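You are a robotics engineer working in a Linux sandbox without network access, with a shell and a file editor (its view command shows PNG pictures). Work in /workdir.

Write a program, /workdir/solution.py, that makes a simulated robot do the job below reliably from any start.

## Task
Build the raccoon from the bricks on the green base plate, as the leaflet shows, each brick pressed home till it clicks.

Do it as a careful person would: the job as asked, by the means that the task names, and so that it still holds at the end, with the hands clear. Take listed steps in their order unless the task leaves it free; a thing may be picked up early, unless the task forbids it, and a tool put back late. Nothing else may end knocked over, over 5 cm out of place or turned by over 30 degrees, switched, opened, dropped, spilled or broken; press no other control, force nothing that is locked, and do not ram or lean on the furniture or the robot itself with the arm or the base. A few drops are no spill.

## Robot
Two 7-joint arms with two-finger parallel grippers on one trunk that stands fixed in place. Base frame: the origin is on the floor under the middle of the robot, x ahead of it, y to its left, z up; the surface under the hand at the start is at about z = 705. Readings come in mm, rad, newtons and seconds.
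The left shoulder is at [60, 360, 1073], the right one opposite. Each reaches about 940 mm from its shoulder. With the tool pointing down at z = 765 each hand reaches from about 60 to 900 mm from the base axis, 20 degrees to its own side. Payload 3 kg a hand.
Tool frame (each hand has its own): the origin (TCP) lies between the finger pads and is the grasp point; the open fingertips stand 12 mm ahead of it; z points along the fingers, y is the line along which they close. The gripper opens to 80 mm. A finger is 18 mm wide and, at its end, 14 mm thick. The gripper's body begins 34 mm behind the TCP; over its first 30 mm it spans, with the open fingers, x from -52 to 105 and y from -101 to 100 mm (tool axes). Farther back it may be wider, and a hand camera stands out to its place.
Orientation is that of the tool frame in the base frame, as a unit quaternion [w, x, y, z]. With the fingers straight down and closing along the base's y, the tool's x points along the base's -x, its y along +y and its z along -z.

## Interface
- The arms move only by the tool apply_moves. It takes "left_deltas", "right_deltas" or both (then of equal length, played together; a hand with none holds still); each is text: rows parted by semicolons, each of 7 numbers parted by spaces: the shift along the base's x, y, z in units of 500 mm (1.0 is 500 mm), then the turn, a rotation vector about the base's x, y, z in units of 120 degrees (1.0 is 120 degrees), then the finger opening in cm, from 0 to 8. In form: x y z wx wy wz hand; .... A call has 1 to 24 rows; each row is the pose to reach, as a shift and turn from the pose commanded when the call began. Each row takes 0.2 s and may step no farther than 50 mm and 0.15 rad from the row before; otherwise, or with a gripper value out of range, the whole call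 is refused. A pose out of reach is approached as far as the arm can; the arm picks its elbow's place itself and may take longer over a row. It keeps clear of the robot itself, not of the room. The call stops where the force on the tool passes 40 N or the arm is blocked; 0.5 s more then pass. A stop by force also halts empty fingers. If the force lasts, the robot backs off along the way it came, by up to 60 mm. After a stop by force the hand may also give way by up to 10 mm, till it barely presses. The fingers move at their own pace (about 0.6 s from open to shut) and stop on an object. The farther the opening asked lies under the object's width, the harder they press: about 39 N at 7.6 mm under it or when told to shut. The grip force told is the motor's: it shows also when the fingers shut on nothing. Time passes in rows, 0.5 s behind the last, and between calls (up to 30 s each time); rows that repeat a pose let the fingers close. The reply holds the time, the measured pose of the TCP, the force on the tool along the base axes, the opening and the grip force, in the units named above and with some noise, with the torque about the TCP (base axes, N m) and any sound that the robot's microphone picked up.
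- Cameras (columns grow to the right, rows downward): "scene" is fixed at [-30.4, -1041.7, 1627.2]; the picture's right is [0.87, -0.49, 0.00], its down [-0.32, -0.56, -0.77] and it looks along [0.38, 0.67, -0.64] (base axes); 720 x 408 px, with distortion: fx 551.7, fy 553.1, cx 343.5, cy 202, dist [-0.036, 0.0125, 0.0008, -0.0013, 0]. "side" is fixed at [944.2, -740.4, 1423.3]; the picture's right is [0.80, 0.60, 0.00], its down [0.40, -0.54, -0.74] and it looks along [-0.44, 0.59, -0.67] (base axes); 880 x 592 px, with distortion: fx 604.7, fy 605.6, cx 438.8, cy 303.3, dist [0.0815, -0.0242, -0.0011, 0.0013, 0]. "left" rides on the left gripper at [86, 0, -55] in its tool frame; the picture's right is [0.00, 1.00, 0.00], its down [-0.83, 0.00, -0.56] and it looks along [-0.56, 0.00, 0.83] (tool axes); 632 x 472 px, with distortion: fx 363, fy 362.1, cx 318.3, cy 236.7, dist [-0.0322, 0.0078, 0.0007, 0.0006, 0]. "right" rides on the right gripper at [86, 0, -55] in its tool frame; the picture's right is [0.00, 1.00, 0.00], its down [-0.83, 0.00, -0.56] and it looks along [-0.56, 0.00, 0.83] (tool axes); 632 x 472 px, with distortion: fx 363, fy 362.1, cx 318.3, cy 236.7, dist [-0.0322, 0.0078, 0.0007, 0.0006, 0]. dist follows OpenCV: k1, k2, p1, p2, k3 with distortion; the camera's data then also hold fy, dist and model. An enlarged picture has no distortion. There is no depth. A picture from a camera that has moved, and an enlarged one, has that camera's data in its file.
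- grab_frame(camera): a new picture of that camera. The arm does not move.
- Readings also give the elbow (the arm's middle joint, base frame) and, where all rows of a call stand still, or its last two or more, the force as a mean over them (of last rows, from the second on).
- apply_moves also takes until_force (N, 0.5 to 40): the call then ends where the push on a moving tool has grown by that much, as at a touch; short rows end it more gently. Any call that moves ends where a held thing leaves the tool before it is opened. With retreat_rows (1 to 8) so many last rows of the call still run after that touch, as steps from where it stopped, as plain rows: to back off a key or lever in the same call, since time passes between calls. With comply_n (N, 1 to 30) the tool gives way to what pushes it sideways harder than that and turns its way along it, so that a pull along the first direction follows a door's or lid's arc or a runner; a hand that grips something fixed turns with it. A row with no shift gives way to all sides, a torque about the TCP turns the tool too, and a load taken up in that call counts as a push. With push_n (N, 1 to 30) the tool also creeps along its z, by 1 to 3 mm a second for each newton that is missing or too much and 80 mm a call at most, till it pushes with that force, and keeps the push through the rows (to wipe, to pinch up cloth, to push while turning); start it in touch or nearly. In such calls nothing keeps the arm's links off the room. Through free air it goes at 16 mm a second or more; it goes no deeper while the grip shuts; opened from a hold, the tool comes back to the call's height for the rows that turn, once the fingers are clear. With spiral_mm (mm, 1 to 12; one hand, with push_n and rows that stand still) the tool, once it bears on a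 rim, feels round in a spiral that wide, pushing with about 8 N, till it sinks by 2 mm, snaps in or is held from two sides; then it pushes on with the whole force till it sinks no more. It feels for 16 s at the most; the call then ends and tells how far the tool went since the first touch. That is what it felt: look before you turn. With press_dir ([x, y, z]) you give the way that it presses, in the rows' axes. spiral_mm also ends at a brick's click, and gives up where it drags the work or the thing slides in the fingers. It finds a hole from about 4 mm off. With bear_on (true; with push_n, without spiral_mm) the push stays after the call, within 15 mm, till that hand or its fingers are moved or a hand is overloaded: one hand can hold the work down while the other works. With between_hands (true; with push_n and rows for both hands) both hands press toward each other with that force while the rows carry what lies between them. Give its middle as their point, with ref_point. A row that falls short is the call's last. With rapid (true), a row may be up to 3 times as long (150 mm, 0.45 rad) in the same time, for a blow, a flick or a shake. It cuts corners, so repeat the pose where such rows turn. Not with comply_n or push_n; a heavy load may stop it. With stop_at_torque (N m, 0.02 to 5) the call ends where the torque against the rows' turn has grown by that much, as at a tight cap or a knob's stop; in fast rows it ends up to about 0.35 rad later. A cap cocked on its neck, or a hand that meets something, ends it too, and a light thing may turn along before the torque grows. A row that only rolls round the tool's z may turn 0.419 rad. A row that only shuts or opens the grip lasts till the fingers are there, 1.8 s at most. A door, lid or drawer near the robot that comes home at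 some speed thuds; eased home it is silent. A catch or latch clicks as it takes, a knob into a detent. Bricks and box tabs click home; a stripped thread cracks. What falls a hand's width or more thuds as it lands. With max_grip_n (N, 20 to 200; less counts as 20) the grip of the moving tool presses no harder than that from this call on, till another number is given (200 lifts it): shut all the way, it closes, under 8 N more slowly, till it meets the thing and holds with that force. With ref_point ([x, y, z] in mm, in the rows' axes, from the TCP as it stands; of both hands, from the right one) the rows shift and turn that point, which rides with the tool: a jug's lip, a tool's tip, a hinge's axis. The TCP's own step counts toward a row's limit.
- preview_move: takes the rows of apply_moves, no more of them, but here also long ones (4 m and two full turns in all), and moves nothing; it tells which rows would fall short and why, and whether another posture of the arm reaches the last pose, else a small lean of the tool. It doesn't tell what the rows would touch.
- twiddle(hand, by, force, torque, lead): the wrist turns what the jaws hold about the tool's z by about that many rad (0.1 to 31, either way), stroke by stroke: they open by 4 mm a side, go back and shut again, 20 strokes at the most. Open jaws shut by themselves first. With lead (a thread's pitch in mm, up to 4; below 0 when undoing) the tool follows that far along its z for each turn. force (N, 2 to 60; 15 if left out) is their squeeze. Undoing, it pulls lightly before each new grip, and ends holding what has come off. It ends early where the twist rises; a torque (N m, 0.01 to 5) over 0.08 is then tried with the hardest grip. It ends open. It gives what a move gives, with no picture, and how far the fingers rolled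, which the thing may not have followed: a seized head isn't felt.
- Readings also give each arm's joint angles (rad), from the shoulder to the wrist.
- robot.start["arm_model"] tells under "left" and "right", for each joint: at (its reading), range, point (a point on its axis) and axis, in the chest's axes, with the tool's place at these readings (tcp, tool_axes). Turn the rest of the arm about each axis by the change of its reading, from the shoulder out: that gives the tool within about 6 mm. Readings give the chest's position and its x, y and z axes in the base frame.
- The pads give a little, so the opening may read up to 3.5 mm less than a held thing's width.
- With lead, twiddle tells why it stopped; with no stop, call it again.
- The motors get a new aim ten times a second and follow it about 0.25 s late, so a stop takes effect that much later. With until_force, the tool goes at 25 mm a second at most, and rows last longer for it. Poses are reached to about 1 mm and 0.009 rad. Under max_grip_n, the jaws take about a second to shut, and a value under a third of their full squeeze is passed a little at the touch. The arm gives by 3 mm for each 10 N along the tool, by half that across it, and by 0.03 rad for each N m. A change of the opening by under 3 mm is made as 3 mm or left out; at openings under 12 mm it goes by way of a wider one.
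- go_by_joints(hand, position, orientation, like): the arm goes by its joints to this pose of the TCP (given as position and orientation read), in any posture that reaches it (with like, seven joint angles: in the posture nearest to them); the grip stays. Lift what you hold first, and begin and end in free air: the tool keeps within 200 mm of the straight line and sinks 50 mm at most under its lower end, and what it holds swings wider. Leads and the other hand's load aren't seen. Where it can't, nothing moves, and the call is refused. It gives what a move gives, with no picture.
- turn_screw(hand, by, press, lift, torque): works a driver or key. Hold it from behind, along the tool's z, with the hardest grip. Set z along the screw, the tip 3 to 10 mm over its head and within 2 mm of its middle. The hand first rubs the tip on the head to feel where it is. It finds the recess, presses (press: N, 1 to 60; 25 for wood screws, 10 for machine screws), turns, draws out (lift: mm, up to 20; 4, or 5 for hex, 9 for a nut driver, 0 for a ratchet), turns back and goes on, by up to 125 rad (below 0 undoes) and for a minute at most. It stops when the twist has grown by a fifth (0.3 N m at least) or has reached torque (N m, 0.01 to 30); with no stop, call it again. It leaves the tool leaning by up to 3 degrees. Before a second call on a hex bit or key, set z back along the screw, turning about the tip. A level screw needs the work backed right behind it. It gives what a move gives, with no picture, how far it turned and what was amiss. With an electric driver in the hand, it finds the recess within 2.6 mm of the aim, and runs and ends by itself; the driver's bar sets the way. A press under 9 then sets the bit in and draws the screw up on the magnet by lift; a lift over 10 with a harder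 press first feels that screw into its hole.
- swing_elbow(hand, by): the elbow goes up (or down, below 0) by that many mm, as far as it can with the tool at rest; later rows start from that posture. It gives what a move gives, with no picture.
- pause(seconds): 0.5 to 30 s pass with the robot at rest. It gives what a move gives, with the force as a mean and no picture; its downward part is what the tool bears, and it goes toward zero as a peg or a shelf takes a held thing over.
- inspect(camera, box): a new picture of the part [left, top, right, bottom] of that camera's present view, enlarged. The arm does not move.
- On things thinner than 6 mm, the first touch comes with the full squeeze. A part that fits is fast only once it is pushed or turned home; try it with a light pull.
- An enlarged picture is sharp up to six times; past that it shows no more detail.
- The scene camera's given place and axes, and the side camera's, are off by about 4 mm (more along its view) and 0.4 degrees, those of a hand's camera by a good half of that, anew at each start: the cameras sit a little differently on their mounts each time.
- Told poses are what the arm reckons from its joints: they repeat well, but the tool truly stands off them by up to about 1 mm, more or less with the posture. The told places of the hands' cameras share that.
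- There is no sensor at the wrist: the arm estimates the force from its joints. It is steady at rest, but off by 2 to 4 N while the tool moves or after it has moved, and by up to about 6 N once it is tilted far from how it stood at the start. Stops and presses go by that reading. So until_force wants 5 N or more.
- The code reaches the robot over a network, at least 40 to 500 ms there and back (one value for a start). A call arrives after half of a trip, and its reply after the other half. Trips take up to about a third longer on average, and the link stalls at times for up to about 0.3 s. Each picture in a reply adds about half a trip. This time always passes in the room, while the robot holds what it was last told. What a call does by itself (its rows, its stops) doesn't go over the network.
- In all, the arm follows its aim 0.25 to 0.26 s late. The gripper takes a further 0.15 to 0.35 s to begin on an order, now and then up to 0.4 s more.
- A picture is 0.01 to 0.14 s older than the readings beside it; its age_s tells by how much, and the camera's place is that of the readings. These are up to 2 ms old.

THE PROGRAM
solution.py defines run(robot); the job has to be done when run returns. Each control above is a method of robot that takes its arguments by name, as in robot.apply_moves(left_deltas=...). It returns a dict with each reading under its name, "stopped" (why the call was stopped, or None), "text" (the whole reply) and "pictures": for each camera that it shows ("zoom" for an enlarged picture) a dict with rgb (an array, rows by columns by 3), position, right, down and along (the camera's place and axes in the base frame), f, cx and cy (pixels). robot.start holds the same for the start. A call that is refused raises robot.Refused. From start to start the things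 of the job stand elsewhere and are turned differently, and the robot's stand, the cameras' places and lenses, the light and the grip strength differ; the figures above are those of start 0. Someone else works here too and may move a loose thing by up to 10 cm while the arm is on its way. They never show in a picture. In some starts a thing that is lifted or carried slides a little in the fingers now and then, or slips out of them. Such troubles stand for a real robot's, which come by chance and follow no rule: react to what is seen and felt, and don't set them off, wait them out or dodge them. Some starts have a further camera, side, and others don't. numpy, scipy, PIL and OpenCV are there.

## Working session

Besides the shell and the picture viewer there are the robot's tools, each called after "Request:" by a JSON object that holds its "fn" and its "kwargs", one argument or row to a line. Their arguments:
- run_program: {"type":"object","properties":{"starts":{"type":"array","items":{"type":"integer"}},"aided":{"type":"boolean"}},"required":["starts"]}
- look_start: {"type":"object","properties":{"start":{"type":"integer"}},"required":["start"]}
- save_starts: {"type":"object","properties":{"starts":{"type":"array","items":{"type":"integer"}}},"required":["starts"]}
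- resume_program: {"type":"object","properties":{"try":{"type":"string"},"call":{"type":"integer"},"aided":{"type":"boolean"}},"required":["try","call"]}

Start 0 reads:
time: 0.0
left_position: [639.2, 270.0, 953.7]
left_orientation: [-0.002, 0.002, 1.0, 0.001]
left_ft_force: [0.0, 0.0, 0.0]
left_torque: [0.0, 0.0, 0.0]
left_opening: 80.0
left_gripper_force: 0.1
left_joint angles: [0.086, 0.255, 0.072, 2.054, -0.026, 0.838, 0.168]
left_elbow: [217.8, 341.0, 1357.9]
right_position: [525.1, -199.9, 1031.8]
right_orientation: [0.002, 0.0, 1.0, 0.001]
right_ft_force: [0.0, 0.0, 0.0]
right_torque: [0.0, 0.0, 0.0]
right_opening: 80.0
right_gripper_force: 0.2
right_joint angles: [0.23, -0.122, 0.099, 2.318, 0.014, 0.942, 0.319]
right_elbow: [100.2, -342.0, 1396.9]
chest position: [0.1, -0.0, 1073.1]
chest axes: [[1.0, -0.0002, 0.0], [0.0002, 1.0, 0.0], [0.0, 0.0, 1.0]]
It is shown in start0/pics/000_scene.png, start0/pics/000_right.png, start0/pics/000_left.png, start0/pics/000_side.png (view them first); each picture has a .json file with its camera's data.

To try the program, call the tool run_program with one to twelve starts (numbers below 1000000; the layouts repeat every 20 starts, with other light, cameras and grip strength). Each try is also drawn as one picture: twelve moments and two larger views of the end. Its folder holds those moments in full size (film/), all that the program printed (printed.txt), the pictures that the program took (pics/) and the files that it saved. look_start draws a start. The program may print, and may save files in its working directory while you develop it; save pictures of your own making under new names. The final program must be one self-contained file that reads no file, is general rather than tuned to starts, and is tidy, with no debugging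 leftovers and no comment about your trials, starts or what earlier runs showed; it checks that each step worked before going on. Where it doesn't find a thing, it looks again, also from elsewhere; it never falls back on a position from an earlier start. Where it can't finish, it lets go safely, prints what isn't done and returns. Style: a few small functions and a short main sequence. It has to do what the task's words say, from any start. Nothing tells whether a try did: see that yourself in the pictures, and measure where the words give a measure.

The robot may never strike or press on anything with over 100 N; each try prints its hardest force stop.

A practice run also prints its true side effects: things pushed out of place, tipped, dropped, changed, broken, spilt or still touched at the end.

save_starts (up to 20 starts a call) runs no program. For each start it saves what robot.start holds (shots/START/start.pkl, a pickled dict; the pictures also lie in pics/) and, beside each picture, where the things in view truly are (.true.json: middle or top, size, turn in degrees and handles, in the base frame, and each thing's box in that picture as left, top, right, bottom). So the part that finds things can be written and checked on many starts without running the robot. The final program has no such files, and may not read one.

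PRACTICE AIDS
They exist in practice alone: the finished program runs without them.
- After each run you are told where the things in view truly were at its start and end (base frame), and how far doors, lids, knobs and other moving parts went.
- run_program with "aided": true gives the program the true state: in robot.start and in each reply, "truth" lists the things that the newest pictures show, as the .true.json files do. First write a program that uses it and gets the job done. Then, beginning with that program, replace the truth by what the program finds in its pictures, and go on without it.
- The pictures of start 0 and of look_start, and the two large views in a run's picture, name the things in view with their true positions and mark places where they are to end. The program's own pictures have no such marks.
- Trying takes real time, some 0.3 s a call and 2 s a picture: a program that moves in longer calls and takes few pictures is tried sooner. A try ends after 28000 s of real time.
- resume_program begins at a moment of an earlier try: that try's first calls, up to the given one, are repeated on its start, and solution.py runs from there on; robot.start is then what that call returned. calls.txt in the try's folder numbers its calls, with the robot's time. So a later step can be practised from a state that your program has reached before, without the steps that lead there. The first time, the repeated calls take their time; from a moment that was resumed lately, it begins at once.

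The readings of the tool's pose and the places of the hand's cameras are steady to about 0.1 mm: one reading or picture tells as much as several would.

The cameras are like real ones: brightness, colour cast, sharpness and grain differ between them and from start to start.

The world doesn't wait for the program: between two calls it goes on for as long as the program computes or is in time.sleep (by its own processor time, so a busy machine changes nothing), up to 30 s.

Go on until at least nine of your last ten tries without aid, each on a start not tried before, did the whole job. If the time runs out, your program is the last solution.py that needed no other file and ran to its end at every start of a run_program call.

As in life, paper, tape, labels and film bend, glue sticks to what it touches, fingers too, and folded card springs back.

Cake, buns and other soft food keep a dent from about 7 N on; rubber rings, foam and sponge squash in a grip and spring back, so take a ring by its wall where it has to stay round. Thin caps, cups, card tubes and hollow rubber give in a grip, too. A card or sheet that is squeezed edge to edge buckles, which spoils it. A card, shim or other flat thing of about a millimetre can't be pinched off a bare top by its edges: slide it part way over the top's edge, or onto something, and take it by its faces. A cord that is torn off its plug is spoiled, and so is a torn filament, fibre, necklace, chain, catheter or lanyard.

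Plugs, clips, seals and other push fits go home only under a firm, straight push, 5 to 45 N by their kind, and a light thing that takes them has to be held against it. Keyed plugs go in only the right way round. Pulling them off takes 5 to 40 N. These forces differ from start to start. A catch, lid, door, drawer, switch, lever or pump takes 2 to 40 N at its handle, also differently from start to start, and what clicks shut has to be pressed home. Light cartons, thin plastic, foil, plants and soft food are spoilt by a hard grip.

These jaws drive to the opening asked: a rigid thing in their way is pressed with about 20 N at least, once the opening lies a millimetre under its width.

```bash
cd /workdir; ls -laR . | head -60; cat start0/pics/*.json; nproc; free -g; python3 -c "import cv2, scipy, numpy; print(cv2.__version__, scipy.__version__, numpy.__version__)"
```

```text
.:
total 16
drwxr-xr-x  4 agent agent 4096 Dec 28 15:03 .
drwxr-xr-x 22 root  root  4096 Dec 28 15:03 ..
drwxr-xr-x  2 agent agent 4096 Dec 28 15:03 pics
drwxr-xr-x  3 agent agent 4096 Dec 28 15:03 start0

./pics:
total 8
drwxr-xr-x 2 agent agent 4096 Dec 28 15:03 .
drwxr-xr-x 4 agent agent 4096 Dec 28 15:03 ..

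./start0:
total 12
drwxr-xr-x 3 agent agent 4096 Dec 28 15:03 .
drwxr-xr-x 4 agent agent 4096 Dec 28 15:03 ..
drwxr-xr-x 2 agent agent 4096 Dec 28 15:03 pics

./start0/pics:
total 1976
drwxr-xr-x 2 agent agent   4096 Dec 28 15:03 .
drwxr-xr-x 3 agent agent   4096 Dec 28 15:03 ..
-rw-r--r-- 1 agent agent    269 Jan  1  1970 000_left.json
-rw-r--r-- 1 agent agent 374106 Jan  1  1970 000_left.png
-rw-r--r-- 1 agent agent    272 Jan  1  1970 000_right.json
-rw-r--r-- 1 agent agent 423635 Jan  1  1970 000_right.png
-rw-r--r-- 1 agent agent    276 Jan  1  1970 000_scene.json
-rw-r--r-- 1 agent agent 426354 Jan  1  1970 000_scene.png
-rw-r--r-- 1 agent agent    271 Jan  1  1970 000_side.json
-rw-r--r-- 1 agent agent 763229 Jan  1  1970 000_side.png
{"position": [554.7, 270.4, 1007.8], "right": [0.0041, 1.0, 0.0007], "down": [0.829, -0.0038, 0.5592], "along": [0.5592, -0.0018, -0.829], "f": 363.0, "cx": 318.3, "cy": 236.7, "fy": 362.1, "dist": [-0.0322, 0.0078, 0.0007, 0.0006, 0], "model": "radial", "age_s": 0.04}{"position": [438.2, -200.0, 1087.0], "right": [-0.0006, 1.0, 0.0003], "down": [0.8252, 0.0004, 0.5649], "along": [0.5649, 0.0006, -0.8252], "f": 363.0, "cx": 318.3, "cy": 236.7, "fy": 362.1, "dist": [-0.0322, 0.0078, 0.0007, 0.0006, 0], "model": "radial", "age_s": 0.021}{"position": [-30.4, -1041.7, 1627.2], "right": [0.8702, -0.4928, 0.0], "down": [-0.3153, -0.5568, -0.7685], "along": [0.3787, 0.6687, -0.6398], "f": 551.7, "cx": 343.5, "cy": 202.0, "fy": 553.1, "dist": [-0.036, 0.0125, 0.0008, -0.0013, 0], "model": "radial", "age_s": 0.028}{"position": [944.2, -740.4, 1423.3], "right": [0.8014, 0.5981, 0.0], "down": [0.4007, -0.5369, -0.7424], "along": [-0.444, 0.595, -0.67], "f": 604.7, "cx": 438.8, "cy": 303.3, "fy": 605.6, "dist": [0.0815, -0.0242, -0.0011, 0.0013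, 0], "model": "radial", "age_s": 0.045}2
               total        used        free      shared  buff/cache   available
Mem:               3           0           3           0           0           3
Swap:              0           0           0
4.12.0 1.16.1 2.3.5
```

View /workdir/start0/pics/000_scene.png

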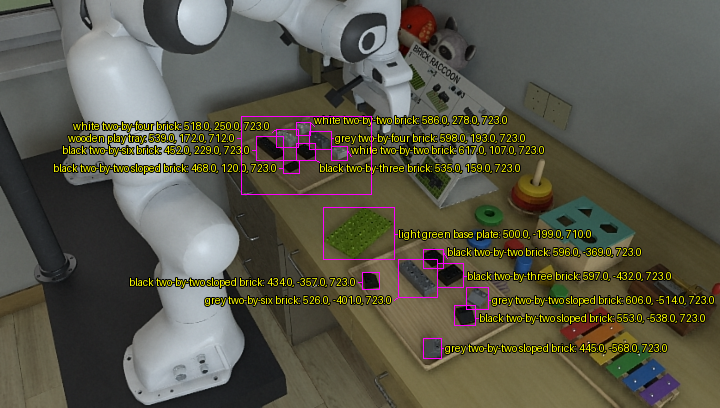

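View /workdir/start0/pics/000_right.png

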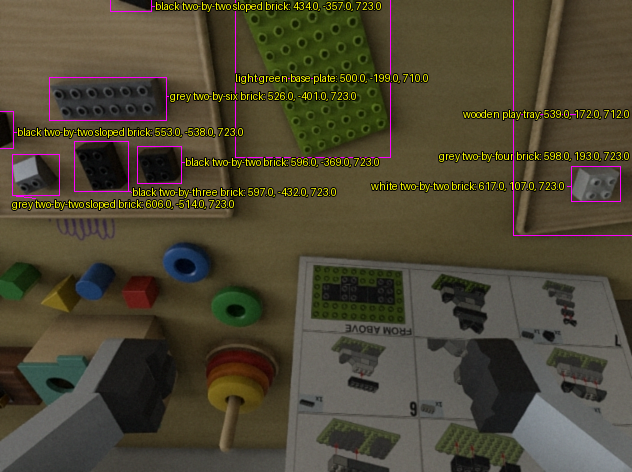

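View /workdir/start0/pics/000_left.png

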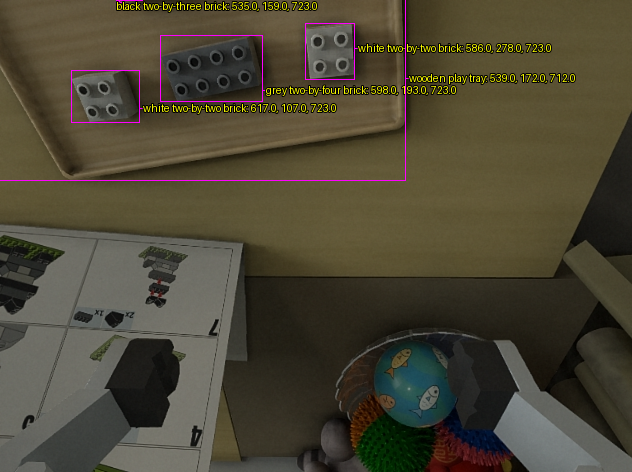

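View /workdir/start0/pics/000_side.png

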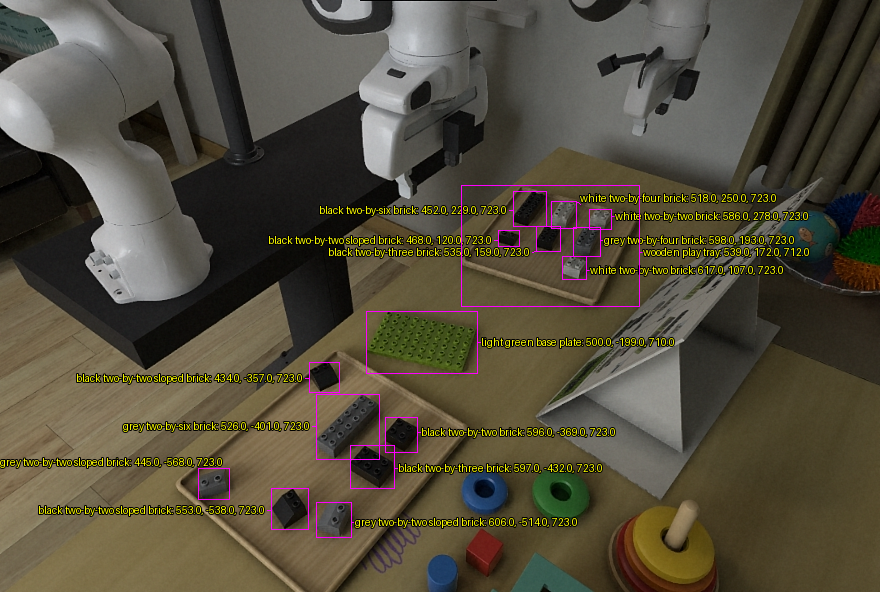

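Request:
{"fn": "save_starts", "kwargs": {
  "starts": [0,1,2,3,4,5,6,7,8,9,10,11,12,13,14,15,16,17,18,19]
}}

```text
shots/0: start.pkl, pics/000_scene.true.json, pics/000_right.true.json, pics/000_left.true.json, pics/000_side.true.json
shots/1: start.pkl, pics/000_scene.true.json, pics/000_right.true.json, pics/000_left.true.json, pics/000_side.true.json
shots/2: start.pkl, pics/000_scene.true.json, pics/000_right.true.json, pics/000_left.true.json, pics/000_side.true.json
shots/3: start.pkl, pics/000_scene.true.json, pics/000_right.true.json, pics/000_left.true.json, pics/000_side.true.json
shots/4: start.pkl, pics/000_scene.true.json, pics/000_right.true.json, pics/000_left.true.json, pics/000_side.true.json
shots/5: start.pkl, pics/000_scene.true.json, pics/000_right.true.json, pics/000_left.true.json, pics/000_side.true.json
shots/6: start.pkl, pics/000_scene.true.json, pics/000_right.true.json, pics/000_left.true.json, pics/000_side.true.json
shots/7: start.pkl, pics/000_scene.true.json, pics/000_right.true.json, pics/000_left.true.json, pics/000_side.true.json
shots/8: start.pkl, pics/000_scene.true.json, pics/000_right.true.json, pics/000_left.true.json, pics/000_side.true.json
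shots/9: start.pkl, pics/000_scene.true.json, pics/000_right.true.json, pics/000_left.true.json, pics/000_side.true.json
shots/10: start.pkl, pics/000_scene.true.json, pics/000_right.true.json, pics/000_left.true.json, pics/000_side.true.json
shots/11: start.pkl, pics/000_scene.true.json, pics/000_right.true.json, pics/000_left.true.json, pics/000_side.true.json
shots/12: start.pkl, pics/000_scene.true.json, pics/000_right.true.json, pics/000_left.true.json, pics/000_side.true.json
shots/13: start.pkl, pics/000_scene.true.json, pics/000_right.true.json, pics/000_left.true.json, pics/000_side.true.json
shots/14: start.pkl, pics/000_scene.true.json, pics/000_right.true.json, pics/000_left.true.json, pics/000_side.true.json
shots/15: start.pkl, pics/000_scene.true.json, pics/000_right.true.json, pics/000_left.true.json, pics/000_side.true.json
shots/16: start.pkl, pics/000_scene.true.json, pics/000_right.true.json, pics/000_left.true.json, pics/000_side.true.json
shots/17: start.pkl, pics/000_scene.true.json, pics/000_right.true.json, pics/000_left.true.json, pics/000_side.true.json
shots/18: start.pkl, pics/000_scene.true.json, pics/000_right.true.json, pics/000_left.true.json, pics/000_side.true.json
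shots/19: start.pkl, pics/000_scene.true.json, pics/000_right.true.json, pics/000_left.true.json, pics/000_side.true.json
```

```bash
cd /workdir; ls -R shots | head -40; cat shots/0/pics/*side*.true.json
```

```text
shots:
0
1
10
11
12
13
14
15
16
17
18
19
2
3
4
5
6
7
8
9

shots/0:
pics
start.pkl

shots/0/pics:
000_left.json
000_left.png
000_left.true.json
000_right.json
000_right.png
000_right.true.json
000_scene.json
000_scene.png
000_scene.true.json
000_side.json
000_side.png
000_side.true.json

{"time_s": 0.0, "things": [{"name": "light green base plate", "centre": [500.0, -199.0, 710.0], "size": [160.0, 96.0, 11.0], "yaw": -160.0, "tilt": 0, "foot_top_z": [705.0, 716.0], "box": [366, 311, 477, 373]}, {"name": "black two-by-three brick", "centre": [535.0, 159.0, 723.0], "size": [48.0, 32.0, 23.0], "yaw": 101.0, "tilt": 0, "foot_top_z": [711.0, 734.0], "box": [536, 226, 560, 251]}, {"name": "black two-by-three brick", "centre": [597.0, -432.0, 723.0], "size": [48.0, 32.0, 23.0], "yaw": -176.0, "tilt": 0, "foot_top_z": [711.0, 734.0], "box": [350, 445, 394, 488]}, {"name": "black two-by-two brick", "centre": [596.0, -369.0, 723.0], "size": [32.0, 32.0, 23.0], "yaw": 94.0, "tilt": 0, "foot_top_z": [711.0, 734.0], "box": [385, 417, 417, 452]}, {"name": "grey two-by-six brick", "centre": [526.0, -401.0, 723.0], "size": [96.0, 32.0, 23.0], "yaw": 92.0, "tilt": 0, "foot_top_z": [711.0, 734.0], "box": [316, 394, 379, 459]}, {"name": "white two-by-two brick", "centre": [617.0, 107.0, 723.0], "size": [32.0, 32.0, 23.0], "yaw": 95.0, "tilt": 0, "foot_top_z": [711.0, 734.0], "box": [562, 256, 586, 279]}, {"name": "white two-by-two brick", "centre": [586.0, 278.0, 723.0], "size": [32.0, 32.0, 23.0], "yaw": 96.0, "tilt": 0, "foot_top_z": [711.0, 734.0], "box": [589, 209, 611, 229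]}, {"name": "grey two-by-two sloped brick", "centre": [606.0, -514.0, 723.0], "size": [32.0, 32.0, 23.0], "yaw": -161.0, "tilt": 0, "foot_top_z": [711.0, 734.0], "box": [316, 502, 351, 537]}, {"name": "grey two-by-two sloped brick", "centre": [445.0, -568.0, 723.0], "size": [32.0, 32.0, 23.0], "yaw": 147.0, "tilt": 0, "foot_top_z": [711.0, 734.0], "box": [198, 468, 229, 499]}, {"name": "black two-by-two sloped brick", "centre": [468.0, 120.0, 723.0], "size": [32.0, 32.0, 23.0], "yaw": 101.0, "tilt": 0, "foot_top_z": [711.0, 734.0], "box": [498, 230, 519, 246]}, {"name": "white two-by-four brick", "centre": [518.0, 250.0, 723.0], "size": [64.0, 32.0, 23.0], "yaw": -79.0, "tilt": 0, "foot_top_z": [711.0, 734.0], "box": [551, 201, 576, 228]}, {"name": "black two-by-six brick", "centre": [452.0, 229.0, 723.0], "size": [96.0, 32.0, 23.0], "yaw": -81.0, "tilt": 0, "foot_top_z": [711.0, 734.0], "box": [513, 191, 546, 226]}, {"name": "grey two-by-four brick", "centre": [598.0, 193.0, 723.0], "size": [64.0, 32.0, 23.0], "yaw": 100.0, "tilt": 0, "foot_top_z": [711.0, 734.0], "box": [573, 227, 600, 256]}, {"name": "black two-by-two sloped brick", "centre": [553.0, -538.0, 723.0], "size": [32.0, 32.0, 23.0], "yaw": -105.0, "tilt": 0, "foot_top_z": [711.0, 734.0], "box": [271, 488, 308, 529]}, {"name": "black two-by-two sloped brick", "centre": [434.0, -357.0, 723.0], "size": [32.0, 32.0, 23.0], "yaw": -19.0, "tilt": 0, "foot_top_z": [711.0, 734.0], "box": [309, 362, 339, 392]}, {"name": "wooden play tray", "centre": [539.0, 172.0, 712.0], "size": [300.0, 260.0, 14.0], "yaw": -81.0, "tilt": 0, "foot_top_z": [705.0, 719.0], "box": [461, 185, 639, 306]}]}
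```

```bash
cd /workdir; mkdir -p dev; cat > dev/summ.py <<'E'
import json,glob,pickle,collections,numpy as np
for s in range(20):
    T={}
    for f in glob.glob(f'shots/{s}/pics/*.true.json'):
        for t in json.load(open(f))['things']:
            T[(t['name'],tuple(t['centre']))]=t
    st=pickle.load(open(f'shots/{s}/start.pkl','rb'))
    print('==',s,st['left_position'],st['right_position'],st['chest position'], list(st['pictures']))
    c=collections.Counter(k[0] for k in T)
    print('  ',sorted((k.replace('two-by-','').replace(' brick',''),v) for k,v in c.items() if 'brick' in k))
    for k,t in T.items():
        if 'brick' not in k[0]: print('  ',t['name'],t['centre'],t['size'],t['yaw'],t['foot_top_z'])
        elif t['tilt']: print('   TILT',t)
st=pickle.load(open(f'shots/0/start.pkl','rb'))
for k,v in st.items():
    if k!='pictures': print(k,':',v)
print({k:(v if k!='rgb' else v.shape) for k,v in st['pictures']['left'].items()})
E
python3 dev/summ.py
python3 -c "
import cv2,numpy as np
for cam in ['side']:
  for j in range(0,20,6):
    ims=[cv2.resize(cv2.imread(f'shots/{s%20}/pics/000_{cam}.png'),(780,525)) for s in range(j,j+6)]
    cv2.imwrite(f'dev/{cam}{j}.png',np.vstack([np.hstack(ims[i:i+2]) for i in (0,2,4)]))
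"
```

```text
== 0 [639.2, 270.0, 953.7] [525.1, -199.9, 1031.8] [0.1, -0.0, 1073.1] ['scene', 'right', 'left', 'side']
   [('black six', 1), ('black three', 2), ('black two', 1), ('black two sloped', 3), ('grey four', 1), ('grey six', 1), ('grey two sloped', 2), ('white four', 1), ('white two', 2)]
   light green base plate [500.0, -199.0, 710.0] [160.0, 96.0, 11.0] -160.0 [705.0, 716.0]
   wooden play tray [539.0, 172.0, 712.0] [300.0, 260.0, 14.0] -81.0 [705.0, 719.0]
== 1 [517.1, 196.5, 1033.2] [516.8, -256.8, 950.0] [0.1, 0.3, 1073.1] ['scene', 'right', 'left', 'side']
   [('black six', 1), ('black three', 2), ('black two', 1), ('black two sloped', 3), ('grey four', 1), ('grey six', 1), ('grey two sloped', 2), ('white four', 1), ('white two', 2)]
   light green base plate [429.0, -176.0, 710.0] [160.0, 96.0, 11.0] -2.0 [705.0, 716.0]
   blue stacking ring [635.0, -420.0, 714.0] [60.0, 60.0, 18.0] -90.0 [705.0, 723.0]
== 2 [455.7, 281.9, 1022.6] [556.0, -179.5, 971.7] [-0.1, 0.1, 1073.1] ['scene', 'right', 'left', 'side']
   [('black six', 1), ('black three', 2), ('black two', 1), ('black two sloped', 3), ('grey four', 1), ('grey six', 1), ('grey two sloped', 2), ('white four', 1), ('white two', 2)]
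   light green base plate [453.0, -64.0, 710.0] [160.0, 96.0, 11.0] 175.0 [705.0, 716.0]
   blue stacking ring [685.0, -270.0, 714.0] [60.0, 60.0, 18.0] -90.0 [705.0, 723.0]
== 3 [466.5, 332.9, 994.6] [603.2, -43.2, 957.7] [0.2, -0.2, 1073.1] ['scene', 'right', 'left', 'side']
   [('black six', 1), ('black three', 2), ('black two', 1), ('black two sloped', 3), ('grey four', 1), ('grey six', 1), ('grey two sloped', 2), ('white four', 1), ('white two', 2)]
   light green base plate [488.0, 44.0, 710.0] [160.0, 96.0, 11.0] 2.0 [705.0, 716.0]
   wooden play tray [547.0, 324.0, 712.0] [300.0, 260.0, 14.0] -87.0 [705.0, 719.0]
== 4 [557.3, 149.3, 959.1] [589.7, -295.3, 990.5] [-0.1, 0.1, 1072.8] ['scene', 'right', 'left', 'side']
   [('black six', 1), ('black three', 2), ('black two', 1), ('black two sloped', 3), ('grey four', 1), ('grey six', 1), ('grey two sloped', 2), ('white four', 1), ('white two', 2)]
   light green base plate [492.0, -162.0, 710.0] [160.0, 96.0, 11.0] 49.0 [705.0, 716.0]
   wooden play tray [545.0, 199.0, 712.0] [300.0, 260.0, 14.0] -86.0 [705.0, 719.0]
== 5 [616.5, 143.8, 1039.2] [418.5, -319.4, 1011.3] [0.0, 0.0, 1073.1] ['scene', 'right', 'left', 'side']
   [('black six', 1), ('black three', 2), ('black two', 1), ('black two sloped', 3), ('grey four', 1), ('grey six', 1), ('grey two sloped', 2), ('white four', 1), ('white two', 2)]
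   light green base plate [381.0, -199.0, 710.0] [160.0, 96.0, 11.0] -91.0 [705.0, 716.0]
   leaflet [673.0, 3.0, 838.0] [420.0, 193.0, 265.0] -83.0 [705.0, 970.0]
== 6 [518.2, 126.9, 953.4] [573.7, -271.3, 994.7] [0.1, -0.0, 1073.1] ['scene', 'right', 'left', 'side']
   [('black six', 1), ('black three', 2), ('black two', 1), ('black two sloped', 3), ('grey four', 1), ('grey six', 1), ('grey two sloped', 2), ('white four', 1), ('white two', 2)]
   light green base plate [342.0, -138.0, 710.0] [160.0, 96.0, 11.0] 175.0 [705.0, 716.0]
   leaflet [694.0, -9.0, 838.0] [420.0, 193.0, 265.0] -90.0 [705.0, 970.0]
== 7 [481.2, 63.9, 975.8] [470.3, -273.9, 958.0] [0.2, -0.0, 1072.9] ['scene', 'right', 'left', 'side']
   [('black six', 1), ('black three', 2), ('black two', 1), ('black two sloped', 3), ('grey four', 1), ('grey six', 1), ('grey two sloped', 2), ('white four', 1), ('white two', 2)]
   light green base plate [396.0, -165.0, 710.0] [160.0, 96.0, 11.0] 82.0 [705.0, 716.0]
   leaflet [649.0, -22.0, 838.0] [420.0, 193.0, 265.0] -91.0 [705.0, 970.0]
== 8 [550.2, 100.3, 970.1] [451.5, -295.9, 1011.1] [0.1, -0.1, 1073.0] ['scene', 'right', 'left', 'side']
   [('black six', 1), ('black three', 2), ('black two', 1), ('black two sloped', 3), ('grey four', 1), ('grey six', 1), ('grey two sloped', 2), ('white four', 1), ('white two', 2)]
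   light green base plate [319.0, -172.0, 710.0] [160.0, 96.0, 11.0] -59.0 [705.0, 716.0]
   leaflet [692.0, -27.0, 838.0] [420.0, 193.0, 265.0] -77.0 [705.0, 970.0]
== 9 [549.4, 335.8, 971.0] [621.6, -231.4, 1014.6] [0.0, -0.1, 1072.9] ['scene', 'right', 'left', 'side']
   [('black six', 1), ('black three', 2), ('black two', 1), ('black two sloped', 3), ('grey four', 1), ('grey six', 1), ('grey two sloped', 2), ('white four', 1), ('white two', 2)]
   light green base plate [446.0, -80.0, 710.0] [160.0, 96.0, 11.0] -46.0 [705.0, 716.0]
   blue stacking ring [635.0, -270.0, 714.0] [60.0, 60.0, 18.0] -90.0 [705.0, 723.0]
== 10 [458.4, 271.9, 1034.5] [552.6, -155.0, 1036.1] [-0.0, 0.1, 1073.2] ['scene', 'right', 'left', 'side']
   [('black six', 1), ('black three', 2), ('black two', 1), ('black two sloped', 3), ('grey four', 1), ('grey six', 1), ('grey two sloped', 2), ('white four', 1), ('white two', 2)]
   light green base plate [372.0, -15.0, 710.0] [160.0, 96.0, 11.0] 161.0 [705.0, 716.0]
   wooden play tray [422.0, 264.0, 712.0] [300.0, 260.0, 14.0] -86.0 [705.0, 719.0]
== 11 [616.1, 242.1, 1008.5] [517.8, -228.5, 942.4] [-0.1, 0.1, 1073.0] ['scene', 'right', 'left', 'side']
   [('black six', 1), ('black three', 2), ('black two', 1), ('black two sloped', 3), ('grey four', 1), ('grey six', 1), ('grey two sloped', 2), ('white four', 1), ('white two', 2)]
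   light green base plate [416.0, -97.0, 710.0] [160.0, 96.0, 11.0] -16.0 [705.0, 716.0]
   wooden play tray [490.0, -434.0, 712.0] [300.0, 260.0, 14.0] -91.0 [705.0, 719.0]
== 12 [412.7, 338.7, 954.1] [482.0, -53.0, 944.8] [0.0, -0.0, 1073.0] ['scene', 'right', 'left', 'side']
   [('black six', 1), ('black three', 2), ('black two', 1), ('black two sloped', 3), ('grey four', 1), ('grey six', 1), ('grey two sloped', 2), ('white four', 1), ('white two', 2)]
   light green base plate [374.0, -1.0, 710.0] [160.0, 96.0, 11.0] -55.0 [705.0, 716.0]
   wooden play tray [429.0, 274.0, 712.0] [300.0, 260.0, 14.0] -92.0 [705.0, 719.0]
== 13 [543.2, 367.1, 1040.2] [480.3, -68.0, 1008.0] [0.0, -0.0, 1072.8] ['scene', 'right', 'left', 'side']
   [('black six', 1), ('black three', 2), ('black two', 1), ('black two sloped', 3), ('grey four', 1), ('grey six', 1), ('grey two sloped', 2), ('white four', 1), ('white two', 2)]
   light green base plate [310.0, -35.0, 710.0] [160.0, 96.0, 11.0] -121.0 [705.0, 716.0]
   blue stacking ring [585.0, -220.0, 714.0] [60.0, 60.0, 18.0] -90.0 [705.0, 723.0]
== 14 [538.2, 235.5, 988.0] [582.5, -272.3, 1048.8] [-0.2, 0.1, 1073.0] ['scene', 'right', 'left', 'side']
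   [('black six', 1), ('black three', 2), ('black two', 1), ('black two sloped', 3), ('grey four', 1), ('grey six', 1), ('grey two sloped', 2), ('white four', 1), ('white two', 2)]
   light green base plate [471.0, -140.0, 710.0] [160.0, 96.0, 11.0] -97.0 [705.0, 716.0]
   wooden play tray [449.0, 161.0, 712.0] [300.0, 260.0, 14.0] -90.0 [705.0, 719.0]
== 15 [619.4, 268.9, 1033.0] [512.3, -207.3, 1006.1] [-0.1, -0.0, 1073.1] ['scene', 'right', 'left', 'side']
   [('black six', 1), ('black three', 2), ('black two', 1), ('black two sloped', 3), ('grey four', 1), ('grey six', 1), ('grey two sloped', 2), ('white four', 1), ('white two', 2)]
   light green base plate [472.0, -107.0, 710.0] [160.0, 96.0, 11.0] -176.0 [705.0, 716.0]
   wooden play tray [535.0, -400.0, 712.0] [300.0, 260.0, 14.0] -90.0 [705.0, 719.0]
== 16 [459.8, 297.6, 995.6] [591.2, -218.9, 1016.5] [0.2, 0.1, 1073.0] ['scene', 'right', 'left', 'side']
   [('black six', 1), ('black three', 2), ('black two', 1), ('black two sloped', 3), ('grey four', 1), ('grey six', 1), ('grey two sloped', 2), ('white four', 1), ('white two', 2)]
   light green base plate [439.0, -105.0, 710.0] [160.0, 96.0, 11.0] 170.0 [705.0, 716.0]
   wooden play tray [476.0, 231.0, 712.0] [300.0, 260.0, 14.0] -86.0 [705.0, 719.0]
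== 17 [417.2, 360.2, 960.4] [607.0, -107.3, 976.8] [0.0, -0.1, 1073.2] ['scene', 'right', 'left', 'side']
   [('black six', 1), ('black three', 2), ('black two', 1), ('black two sloped', 3), ('grey four', 1), ('grey six', 1), ('grey two sloped', 2), ('white four', 1), ('white two', 2)]
   light green base plate [349.0, 9.0, 710.0] [160.0, 96.0, 11.0] -168.0 [705.0, 716.0]
   wooden play tray [402.0, 302.0, 712.0] [300.0, 260.0, 14.0] -89.0 [705.0, 719.0]
== 18 [507.6, 207.8, 1028.2] [493.1, -271.9, 1047.3] [0.0, 0.1, 1073.1] ['scene', 'right', 'left', 'side']
   [('black six', 1), ('black three', 2), ('black two', 1), ('black two sloped', 3), ('grey four', 1), ('grey six', 1), ('grey two sloped', 2), ('white four', 1), ('white two', 2)]
   light green base plate [497.0, -132.0, 710.0] [160.0, 96.0, 11.0] 173.0 [705.0, 716.0]
   wooden play tray [482.0, 167.0, 712.0] [300.0, 260.0, 14.0] -93.0 [705.0, 719.0]
== 19 [607.0, 336.2, 1005.1] [604.6, -152.0, 961.8] [0.1, 0.1, 1072.9] ['scene', 'right', 'left', 'side']
   [('black six', 1), ('black three', 2), ('black two', 1), ('black two sloped', 3), ('grey four', 1), ('grey six', 1), ('grey two sloped', 2), ('white four', 1), ('white two', 2)]
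   light green base plate [365.0, -59.0, 710.0] [160.0, 96.0, 11.0] 28.0 [705.0, 716.0]
   green stacking ring [665.0, -215.0, 714.0] [72.0, 72.0, 18.0] -90.0 [705.0, 723.0]
stopped : None
text : time: 0.0
left_position: [639.2, 270.0, 953.7]
left_orientation: [-0.002, 0.002, 1.0, 0.001]
left_ft_force: [0.0, 0.0, 0.0]
left_torque: [0.0, 0.0, 0.0]
left_opening: 80.0
left_gripper_force: 0.1
left_joint angles: [0.086, 0.255, 0.072, 2.054, -0.026, 0.838, 0.168]
left_elbow: [217.8, 341.0, 1357.9]
right_position: [525.1, -199.9, 1031.8]
right_orientation: [0.002, 0.0, 1.0, 0.001]
right_ft_force: [0.0, 0.0, 0.0]
right_torque: [0.0, 0.0, 0.0]
right_opening: 80.0
right_gripper_force: 0.2
right_joint angles: [0.23, -0.122, 0.099, 2.318, 0.014, 0.942, 0.319]
right_elbow: [100.2, -342.0, 1396.9]
chest position: [0.1, -0.0, 1073.1]
chest axes: [[1.0, -0.0002, 0.0], [0.0002, 1.0, 0.0], [0.0, 0.0, 1.0]]
time : 0.0
left_position : [639.2, 270.0, 953.7]
left_orientation : [-0.002, 0.002, 1.0, 0.001]
left_ft_force : [0.0, 0.0, 0.0]
left_torque : [0.0, 0.0, 0.0]
left_opening : 80.0
left_gripper_force : 0.1
left_joint angles : [0.086, 0.255, 0.072, 2.054, -0.026, 0.838, 0.168]
left_elbow : [217.8, 341.0, 1357.9]
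right_position : [525.1, -199.9, 1031.8]
right_orientation : [0.002, 0.0, 1.0, 0.001]
right_ft_force : [0.0, 0.0, 0.0]
right_torque : [0.0, 0.0, 0.0]
right_opening : 80.0
right_gripper_force : 0.2
right_joint angles : [0.23, -0.122, 0.099, 2.318, 0.014, 0.942, 0.319]
right_elbow : [100.2, -342.0, 1396.9]
chest position : [0.1, -0.0, 1073.1]
chest axes : [[1.0, -0.0002, 0.0], [0.0002, 1.0, 0.0], [0.0, 0.0, 1.0]]
arm_model : {'left': {'at': [0.08482, 0.25395, 0.07173, 2.05513, -0.02548, 0.83706, 0.16738], 'range': [[-2.86234, 2.86234], [-1.72788, 1.72788], [-2.86234, 2.86234], [0.10472, 3.03687], [-2.86234, 2.86234], [-0.57596, 3.12414], [-3.64774, 2.07694]], 'point': [[60.0, 360.0, 0.0], [60.0, 360.0, 0.0], [139.1, 353.3, 305.9], [218.0, 340.6, 285.2], [553.1, 284.9, 88.0], [553.1, 284.9, 88.0], [639.4, 270.0, -19.3]], 'axis': [[0.0, 0.0, -1.0], [0.0848, 0.9964, 0.0], [-0.2503, 0.0213, -0.9679], [0.1537, 0.988, -0.018], [-0.7294, 0.1258, 0.6724], [0.1706, 0.9853, 0.0008], [0.0035, -0.0014, 1.0]], 'slides': [False, False, False, False, False, False, False], 'tcp': [639.0, 270.2, -119.3], 'tool_axes': [[-1.0, 0.004, 0.0035], [0.004, 1.0, 0.0014], [-0.0035, 0.0014, -1.0]]}, 'right': {'at': [0.23108, -0.12182, 0.09861, 2.31797, 0.01466, 0.94161, 0.31974], 'range': [[-2.86234, 2.86234], [-1.72788, 1.72788], [-2.86234, 2.86234], [0.10472, 3.03687], [-2.86234, 2.86234], [-0.57596, 3.12414], [-3.64774, 2.07694]], 'point': [[60.0, -360.0, 0.0], [60.0, -360.0, 0.0], [22.6, -368.8, 313.7], [100.1, -342.2, 323.6], [440.9, -227.8, 165.5], [440.9, -227.8, 165.5], [524.8, -200.0, 58.8]], 'axis': [[0.0, 0.0, 1.0], [-0.2291, 0.9734, 0.0], [-0.1184, -0.0279, 0.9926], [-0.3232, 0.9463, -0.012], [0.7692, 0.2553, -0.5858], [-0.315, 0.9491, -0.0001], [0.0031, 0.001, -1.0]], 'slides': [False, False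, False, False, False, False, False], 'tcp': [525.1, -199.9, -41.2], 'tool_axes': [[-1.0, -0.0007, -0.0031], [-0.0007, 1.0, 0.001], [0.0031, 0.001, -1.0]]}}
{'position': array([ 554.7,  270.4, 1007.8]), 'right': array([4.1e-03, 1.0e+00, 7.0e-04]), 'down': array([ 0.829 , -0.0038,  0.5592]), 'along': array([ 0.5592, -0.0018, -0.829 ]), 'f': 363.0, 'cx': 318.3, 'cy': 236.7, 'fy': 362.1, 'dist': array([-0.0322,  0.0078,  0.0007,  0.0006,  0.    ]), 'model': 'radial', 'age_s': 0.04, 'rgb': (472, 632, 3)}
```

View /workdir/dev/side0.png

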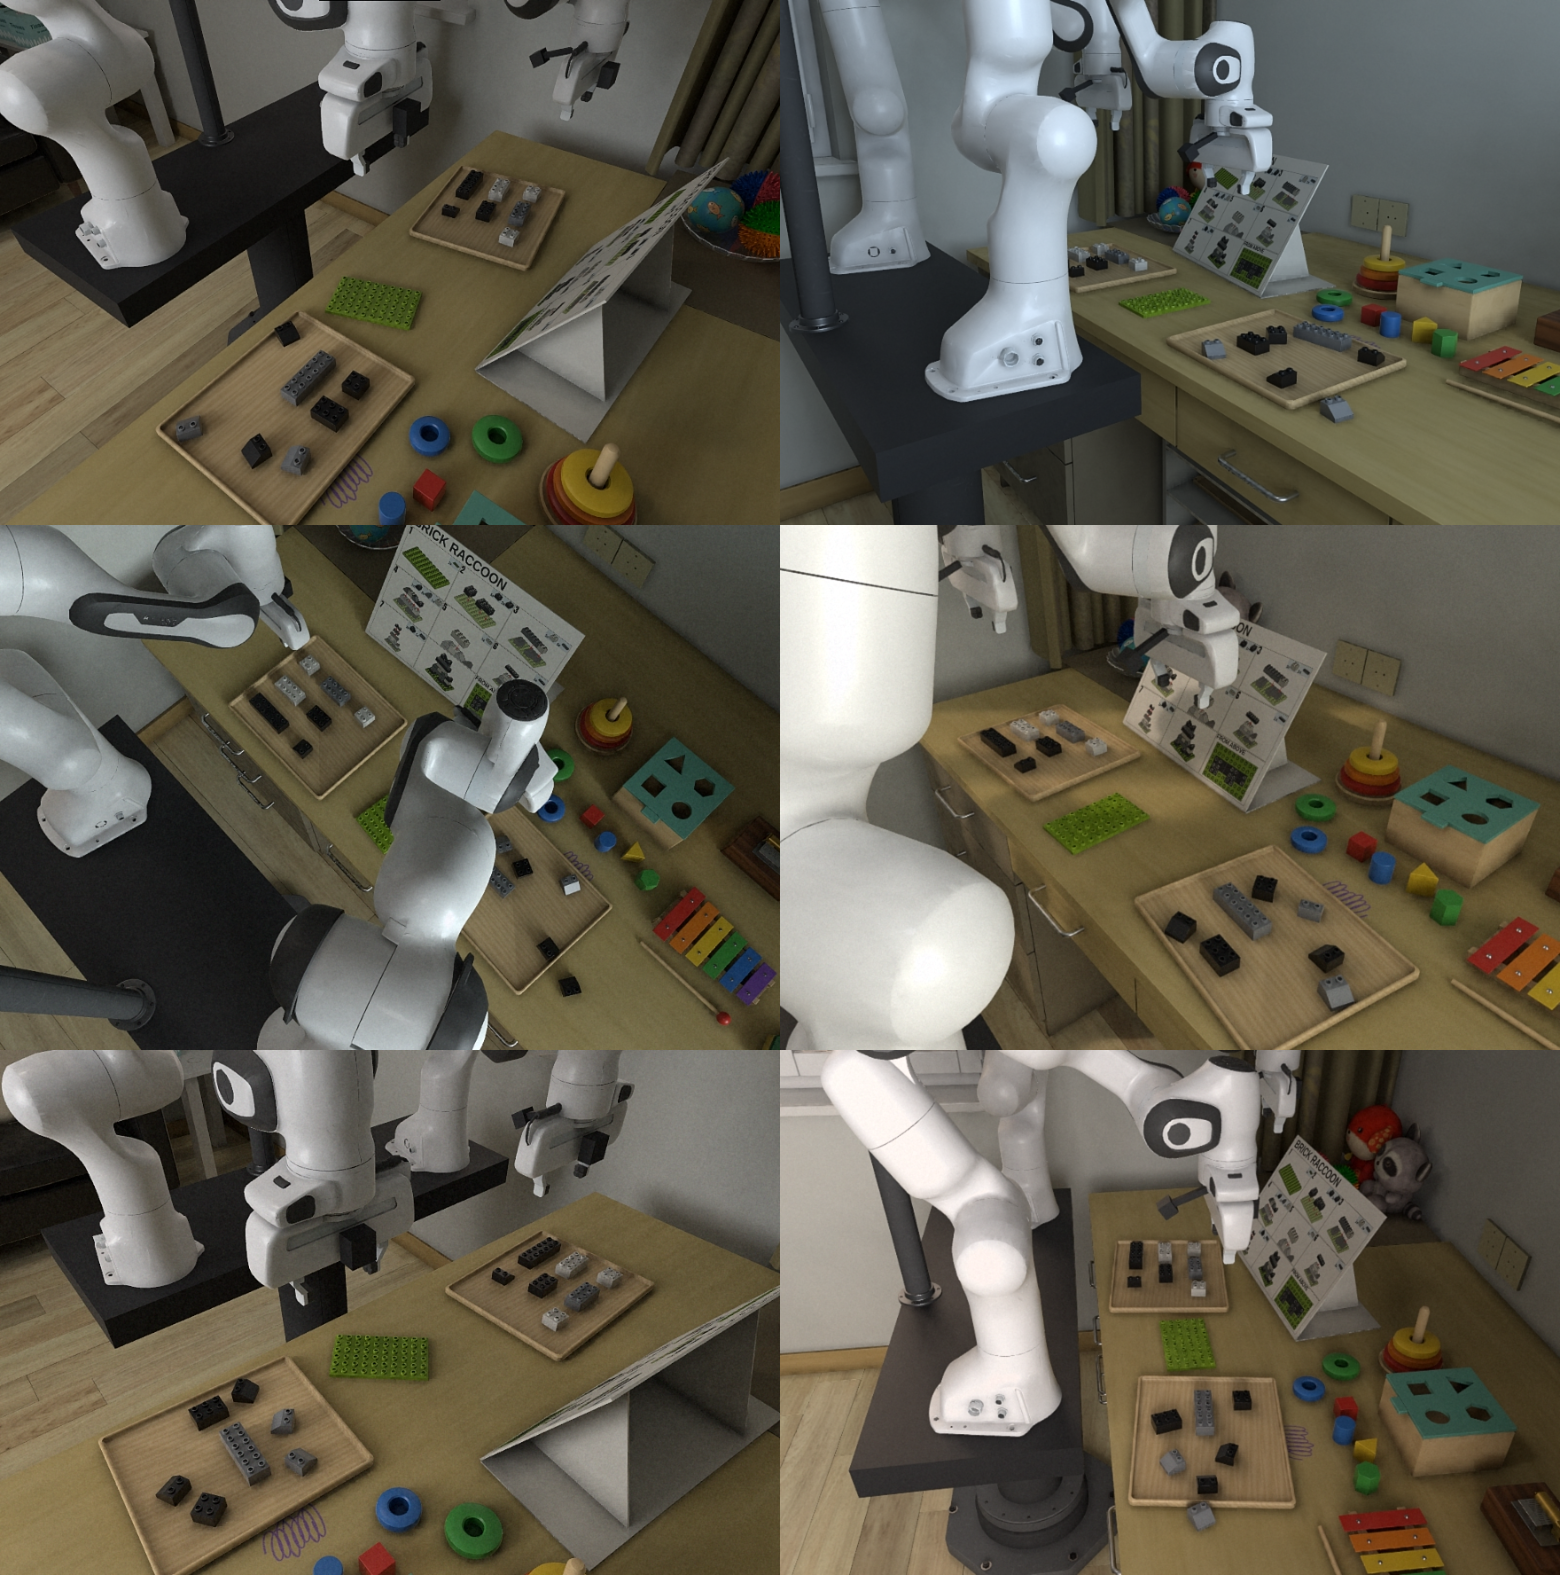

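```bash
cd /workdir; cat > dev/motion0.py <<'E'
import numpy as np, cv2, pickle
from scipy.spatial.transform import Rotation as Rot
DOWN=np.diag([-1.,1,-1])
def Rz(a): return Rot.from_rotvec([0,0,a]).as_matrix()
def Ry(a): return Rot.from_rotvec([0,a,0]).as_matrix()
def q2R(q): return Rot.from_quat([q[1],q[2],q[3],q[0]]).as_matrix()
class Arm:
    def __init__(s,robot,name):
        s.r=robot; s.n=name; s.read(robot.start); s.cp=s.p.copy(); s.cR=s.R.copy(); s.g=s.opening
    def read(s,o):
        s.o=o; s.p=np.array(o[s.n+'_position'],float); s.R=q2R(o[s.n+'_orientation']); s.opening=o[s.n+'_opening']; s.F=np.array(o[s.n+'_ft_force'])
    def go(s,p=None,R=None,g=None,step=45,hold=0,**kw):
        p=s.cp if p is None else np.array(p,float); R=s.cR if R is None else R
        if g is not None: s.g=g
        while True:
            d=p-s.cp; w=Rot.from_matrix(R@s.cR.T).as_rotvec()
            n=max(1,int(np.ceil(max(np.linalg.norm(d)/step,np.linalg.norm(w)/0.14))))
            m=min(n,24-hold)
            fr=[i/n for i in range(1,m+1)]+([1]*hold if m==n else [])
            rows=';'.join(' '.join('%.6f'%v for v in [*(d*f/500),*(w*f/np.radians(120)),min(8,s.g/10)]) for f in fr)
            o=s.r.apply_moves(**{s.n+'_deltas':rows},**kw); s.read(o)
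            s.cp=s.cp+d*m/n; s.cR=Rot.from_rotvec(w*m/n).as_matrix()@s.cR
            if o['stopped'] or 'push_n' in kw:
                s.cp=s.p.copy(); s.cR=s.R.copy(); return o
            if m==n: return o
E
cat dev/motion0.py > solution.py; cat >> solution.py <<'E'
def run(robot):
    a=Arm(robot,'right')
    o=a.go([520,-150,1000])
    print(o['text'],list(o['pictures']),list(o))
    o=a.go([560,0,900],Ry(-np.radians(30))@DOWN)
    print(o['text'])
    o=robot.grab_frame(camera='right'); print(o['text'])
    for box in ([0,0,632,472],):
        o=robot.inspect(camera='right',box=box); print(o['text'],{k:(v if k!='rgb' else v.shape) for k,v in o['pictures']['zoom'].items()})
    for y in (30,150,270):
      for x in (80,230,380):
        o=robot.inspect(camera='right',box=[x,y,x+190,y+142])
    print({k:(v if k!='rgb' else v.shape) for k,v in o['pictures']['zoom'].items()})
    print([m for m in dir(robot)])
E
```

```text
(no output)
```

Request:
{"fn": "run_program", "kwargs": {
  "starts": [0],
  "aided": true
}}

```text
start 0: the program ran to its end; ended at 5 s after 13 calls; force stops 0; side effects: none; picture: runs/002_start0/film.png
truly, at the start (base frame, mm): light green base plate middle [500.0, -199.0, 710.0], turned -160.0 degrees; black two-by-three brick middle [535.0, 159.0, 723.0], turned 101.0 degrees; black two-by-three brick middle [597.0, -432.0, 723.0], turned -176.0 degrees; black two-by-two brick middle [596.0, -369.0, 723.0], turned 94.0 degrees; grey two-by-six brick middle [526.0, -401.0, 723.0], turned 92.0 degrees; white two-by-two brick middle [617.0, 107.0, 723.0], turned 95.0 degrees; white two-by-two brick middle [586.0, 278.0, 723.0], turned 96.0 degrees; grey two-by-two sloped brick middle [606.0, -514.0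, 723.0], turned -161.0 degrees; grey two-by-two sloped brick middle [445.0, -568.0, 723.0], turned 147.0 degrees; black two-by-two sloped brick middle [468.0, 120.0, 723.0], turned 101.0 degrees; white two-by-four brick middle [518.0, 250.0, 723.0], turned -79.0 degrees; black two-by-six brick middle [452.0, 229.0, 723.0], turned -81.0 degrees; grey two-by-four brick middle [598.0, 193.0, 723.0], turned 100.0 degrees; black two-by-two sloped brick middle [553.0, -538.0, 723.0], turned -105.0 degrees; black two-by-two sloped brick middle [434.0, -357.0, 723.0], turned -19.0 degrees; wooden play tray middle [539.0, 172.0, 712.0], turned -81.0 degrees
truly, at the end (base frame, mm): light green base plate middle [500.0, -199.0, 710.0], turned -160.0 degrees; black two-by-three brick middle [535.0, 159.0, 723.0], turned 101.0 degrees; black two-by-three brick middle [597.0, -432.0, 723.0], turned -176.0 degrees; black two-by-two brick middle [596.0, -369.0, 723.0], turned 94.0 degrees; grey two-by-six brick middle [526.0, -401.0, 723.0], turned 92.0 degrees; white two-by-two brick middle [617.0, 107.0, 723.0], turned 95.0 degrees; white two-by-two brick middle [586.0, 278.0, 723.0], turned 96.0 degrees; grey two-by-two sloped brick middle [606.0, -514.0, 723.0], turned -161.0 degrees; grey two-by-two sloped brick middle [445.0, -568.0, 723.0], turned 147.0 degrees; black two-by-two sloped brick middle [468.0, 120.0, 723.0], turned 101.0 degrees; white two-by-four brick middle [518.0, 250.0, 723.0], turned -79.0 degrees; black two-by-six brick middle [452.0, 229.0, 723.0], turned -81.0 degrees; grey two-by-four brick middle [598.0, 193.0, 723.0], turned 100.0 degrees; black two-by-two sloped brick middle [553.0, -538.0, 723.0], turned -105.0 degrees; black two-by-two sloped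 brick middle [434.0, -357.0, 723.0], turned -19.0 degrees; wooden play tray middle [539.0, 172.0, 712.0], turned -81.0 degrees
.311, 0.005, 0.866, 0.424]
right_elbow: [123.9, -329.2, 1391.9]
right joints allow a turn about the tool's z of: [1.571, -4.014]
chest position: [0.0, -0.1, 1073.1]
chest axes: [[1.0, 0.0, 0.0001], [0.0, 1.0, 0.0001], [-0.0001, -0.0001, 1.0]] [] ['stopped', 'text', 'time', 'left_position', 'left_orientation', 'left_ft_force', 'left_torque', 'left_opening', 'left_gripper_force', 'left_joint angles', 'left_elbow', 'right_position', 'right_orientation', 'right_ft_force', 'right_torque', 'right_opening', 'right_gripper_force', 'right_joint angles', 'right_elbow', "right joints allow a turn about the tool's z of", 'chest position', 'chest axes', 'truth', 'pictures']
time: 2.7
left_position: [639.0, 269.8, 954.0]
left_orientation: [-0.002, 0.003, 1.0, 0.001]
left_ft_force: [0.3, -1.8, 2.0]
left_torque: [0.0, 0.05, -0.05]
left_opening: 80.0
left_gripper_force: 0.2
left_joint angles: [0.086, 0.253, 0.072, 2.056, -0.024, 0.836, 0.168]
left_elbow: [217.8, 341.0, 1357.9]
right_position: [559.9, -0.7, 900.3]
right_orientation: [0.258, -0.001, 0.966, -0.004]
right_ft_force: [0.0, 0.1, -1.1]
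right_torque: [-0.03, -0.01, -0.06]
right_opening: 80.0
right_gripper_force: 0.1
right_joint angles: [0.613, 0.353, -0.005, 2.161, -1.012, 0.349, 1.525]
right_elbow: [212.8, -253.2, 1341.0]
right joints allow a turn about the tool's z of: [2.094, -5.236]
chest position: [0.0, -0.3, 1073.1]
chest axes: [[1.0, 0.0, 0.0001], [0.0, 1.0, 0.0003], [-0.0001, -0.0003, 1.0]]
taken
0.97 times; it has an f, cx and cy of its own {'position': array([4.572e+02, 2.000e-01, 9.055e+02]), 'right': array([-0.0013,  1.    , -0.0069]), 'down': array([0.4366, 0.0067, 0.8996]), 'along': array([ 0.8996, -0.0019, -0.4366]), 'f': 351.8, 'cx': 318.9, 'cy': 237.4, 'age_s': 0.021, 'rgb': (472, 632, 3)}
{'position': array([4.571e+02, 2.000e-01, 9.054e+02]), 'right': array([-0.0014,  1.    , -0.007 ]), 'down': array([0.4367, 0.0069, 0.8996]), 'along': array([ 0.8996, -0.0019, -0.4367]), 'f': 1179.8, 'cx': -200.6, 'cy': -108.7, 'age_s': 0.027, 'rgb': (472, 632, 3)}
['Refused', '__class__', '__delattr__', '__dict__', '__dir__', '__doc__', '__eq__', '__firstlineno__', '__format__', '__ge__', '__getattr__', '__getattribute__', '__getstate__', '__gt__', '__hash__', '__init__', '__init_subclass__', '__le__', '__lt__', '__module__', '__ne__', '__new__', '__reduce__', '__reduce_ex__', '__repr__', '__setattr__', '__sizeof__', '__static_attributes__', '__str__', '__subclasshook__', '__weakref__', '_answer', '_n', 'start']
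```

```bash
cd /workdir; ls runs/002_start0 runs/002_start0/*/; cat runs/002_start0/calls.txt | cut -c1-200; python3 -c "
import cv2,numpy as np,glob
fs=sorted(glob.glob('runs/002_start0/pics/*zoom*.png'))
print(fs)
ims=[cv2.imread(f) for f in fs[-9:]]
im=np.vstack([np.hstack(ims[i:i+3]) for i in (0,3,6)])[::-1,::-1]
cv2.imwrite('dev/leaf.png',im)
cv2.imwrite('dev/leaf0.png',cv2.resize(cv2.imread(fs[0])[::-1,::-1],None,fx=2,fy=2))
"
```

```text
runs/002_start0:
calls.txt
film
film.png
pics
printed.txt
solution.py

runs/002_start0/film/:
00_0s.png
01_0s.png
02_0s.png
03_0s.png
04_0s.png
05_0s.png
06_5s.png
07_5s.png
08_5s.png
09_5s.png
10_5s.png
11_5s.png

runs/002_start0/pics/:
000_left.json
000_left.png
000_right.json
000_right.png
000_scene.json
000_scene.png
000_side.json
000_side.png
003_right.json
003_right.png
004_zoom.json
004_zoom.png
005_zoom.json
005_zoom.png
006_zoom.json
006_zoom.png
007_zoom.json
007_zoom.png
008_zoom.json
008_zoom.png
009_zoom.json
009_zoom.png
010_zoom.json
010_zoom.png
011_zoom.json
011_zoom.png
012_zoom.json
012_zoom.png
013_zoom.json
013_zoom.png
1 1.0 s apply_moves
2 2.7 s apply_moves
3 2.8 s grab_frame
4 3.0 s inspect
5 3.2 s inspect
6 3.5 s inspect
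7 3.7 s inspect
8 3.9 s inspect
9 4.1 s inspect
10 4.3 s inspect
11 4.6 s inspect
12 4.8 s inspect
13 5.0 s inspect
['runs/002_start0/pics/004_zoom.png', 'runs/002_start0/pics/005_zoom.png', 'runs/002_start0/pics/006_zoom.png', 'runs/002_start0/pics/007_zoom.png', 'runs/002_start0/pics/008_zoom.png', 'runs/002_start0/pics/009_zoom.png', 'runs/002_start0/pics/010_zoom.png', 'runs/002_start0/pics/011_zoom.png', 'runs/002_start0/pics/012_zoom.png', 'runs/002_start0/pics/013_zoom.png']
```

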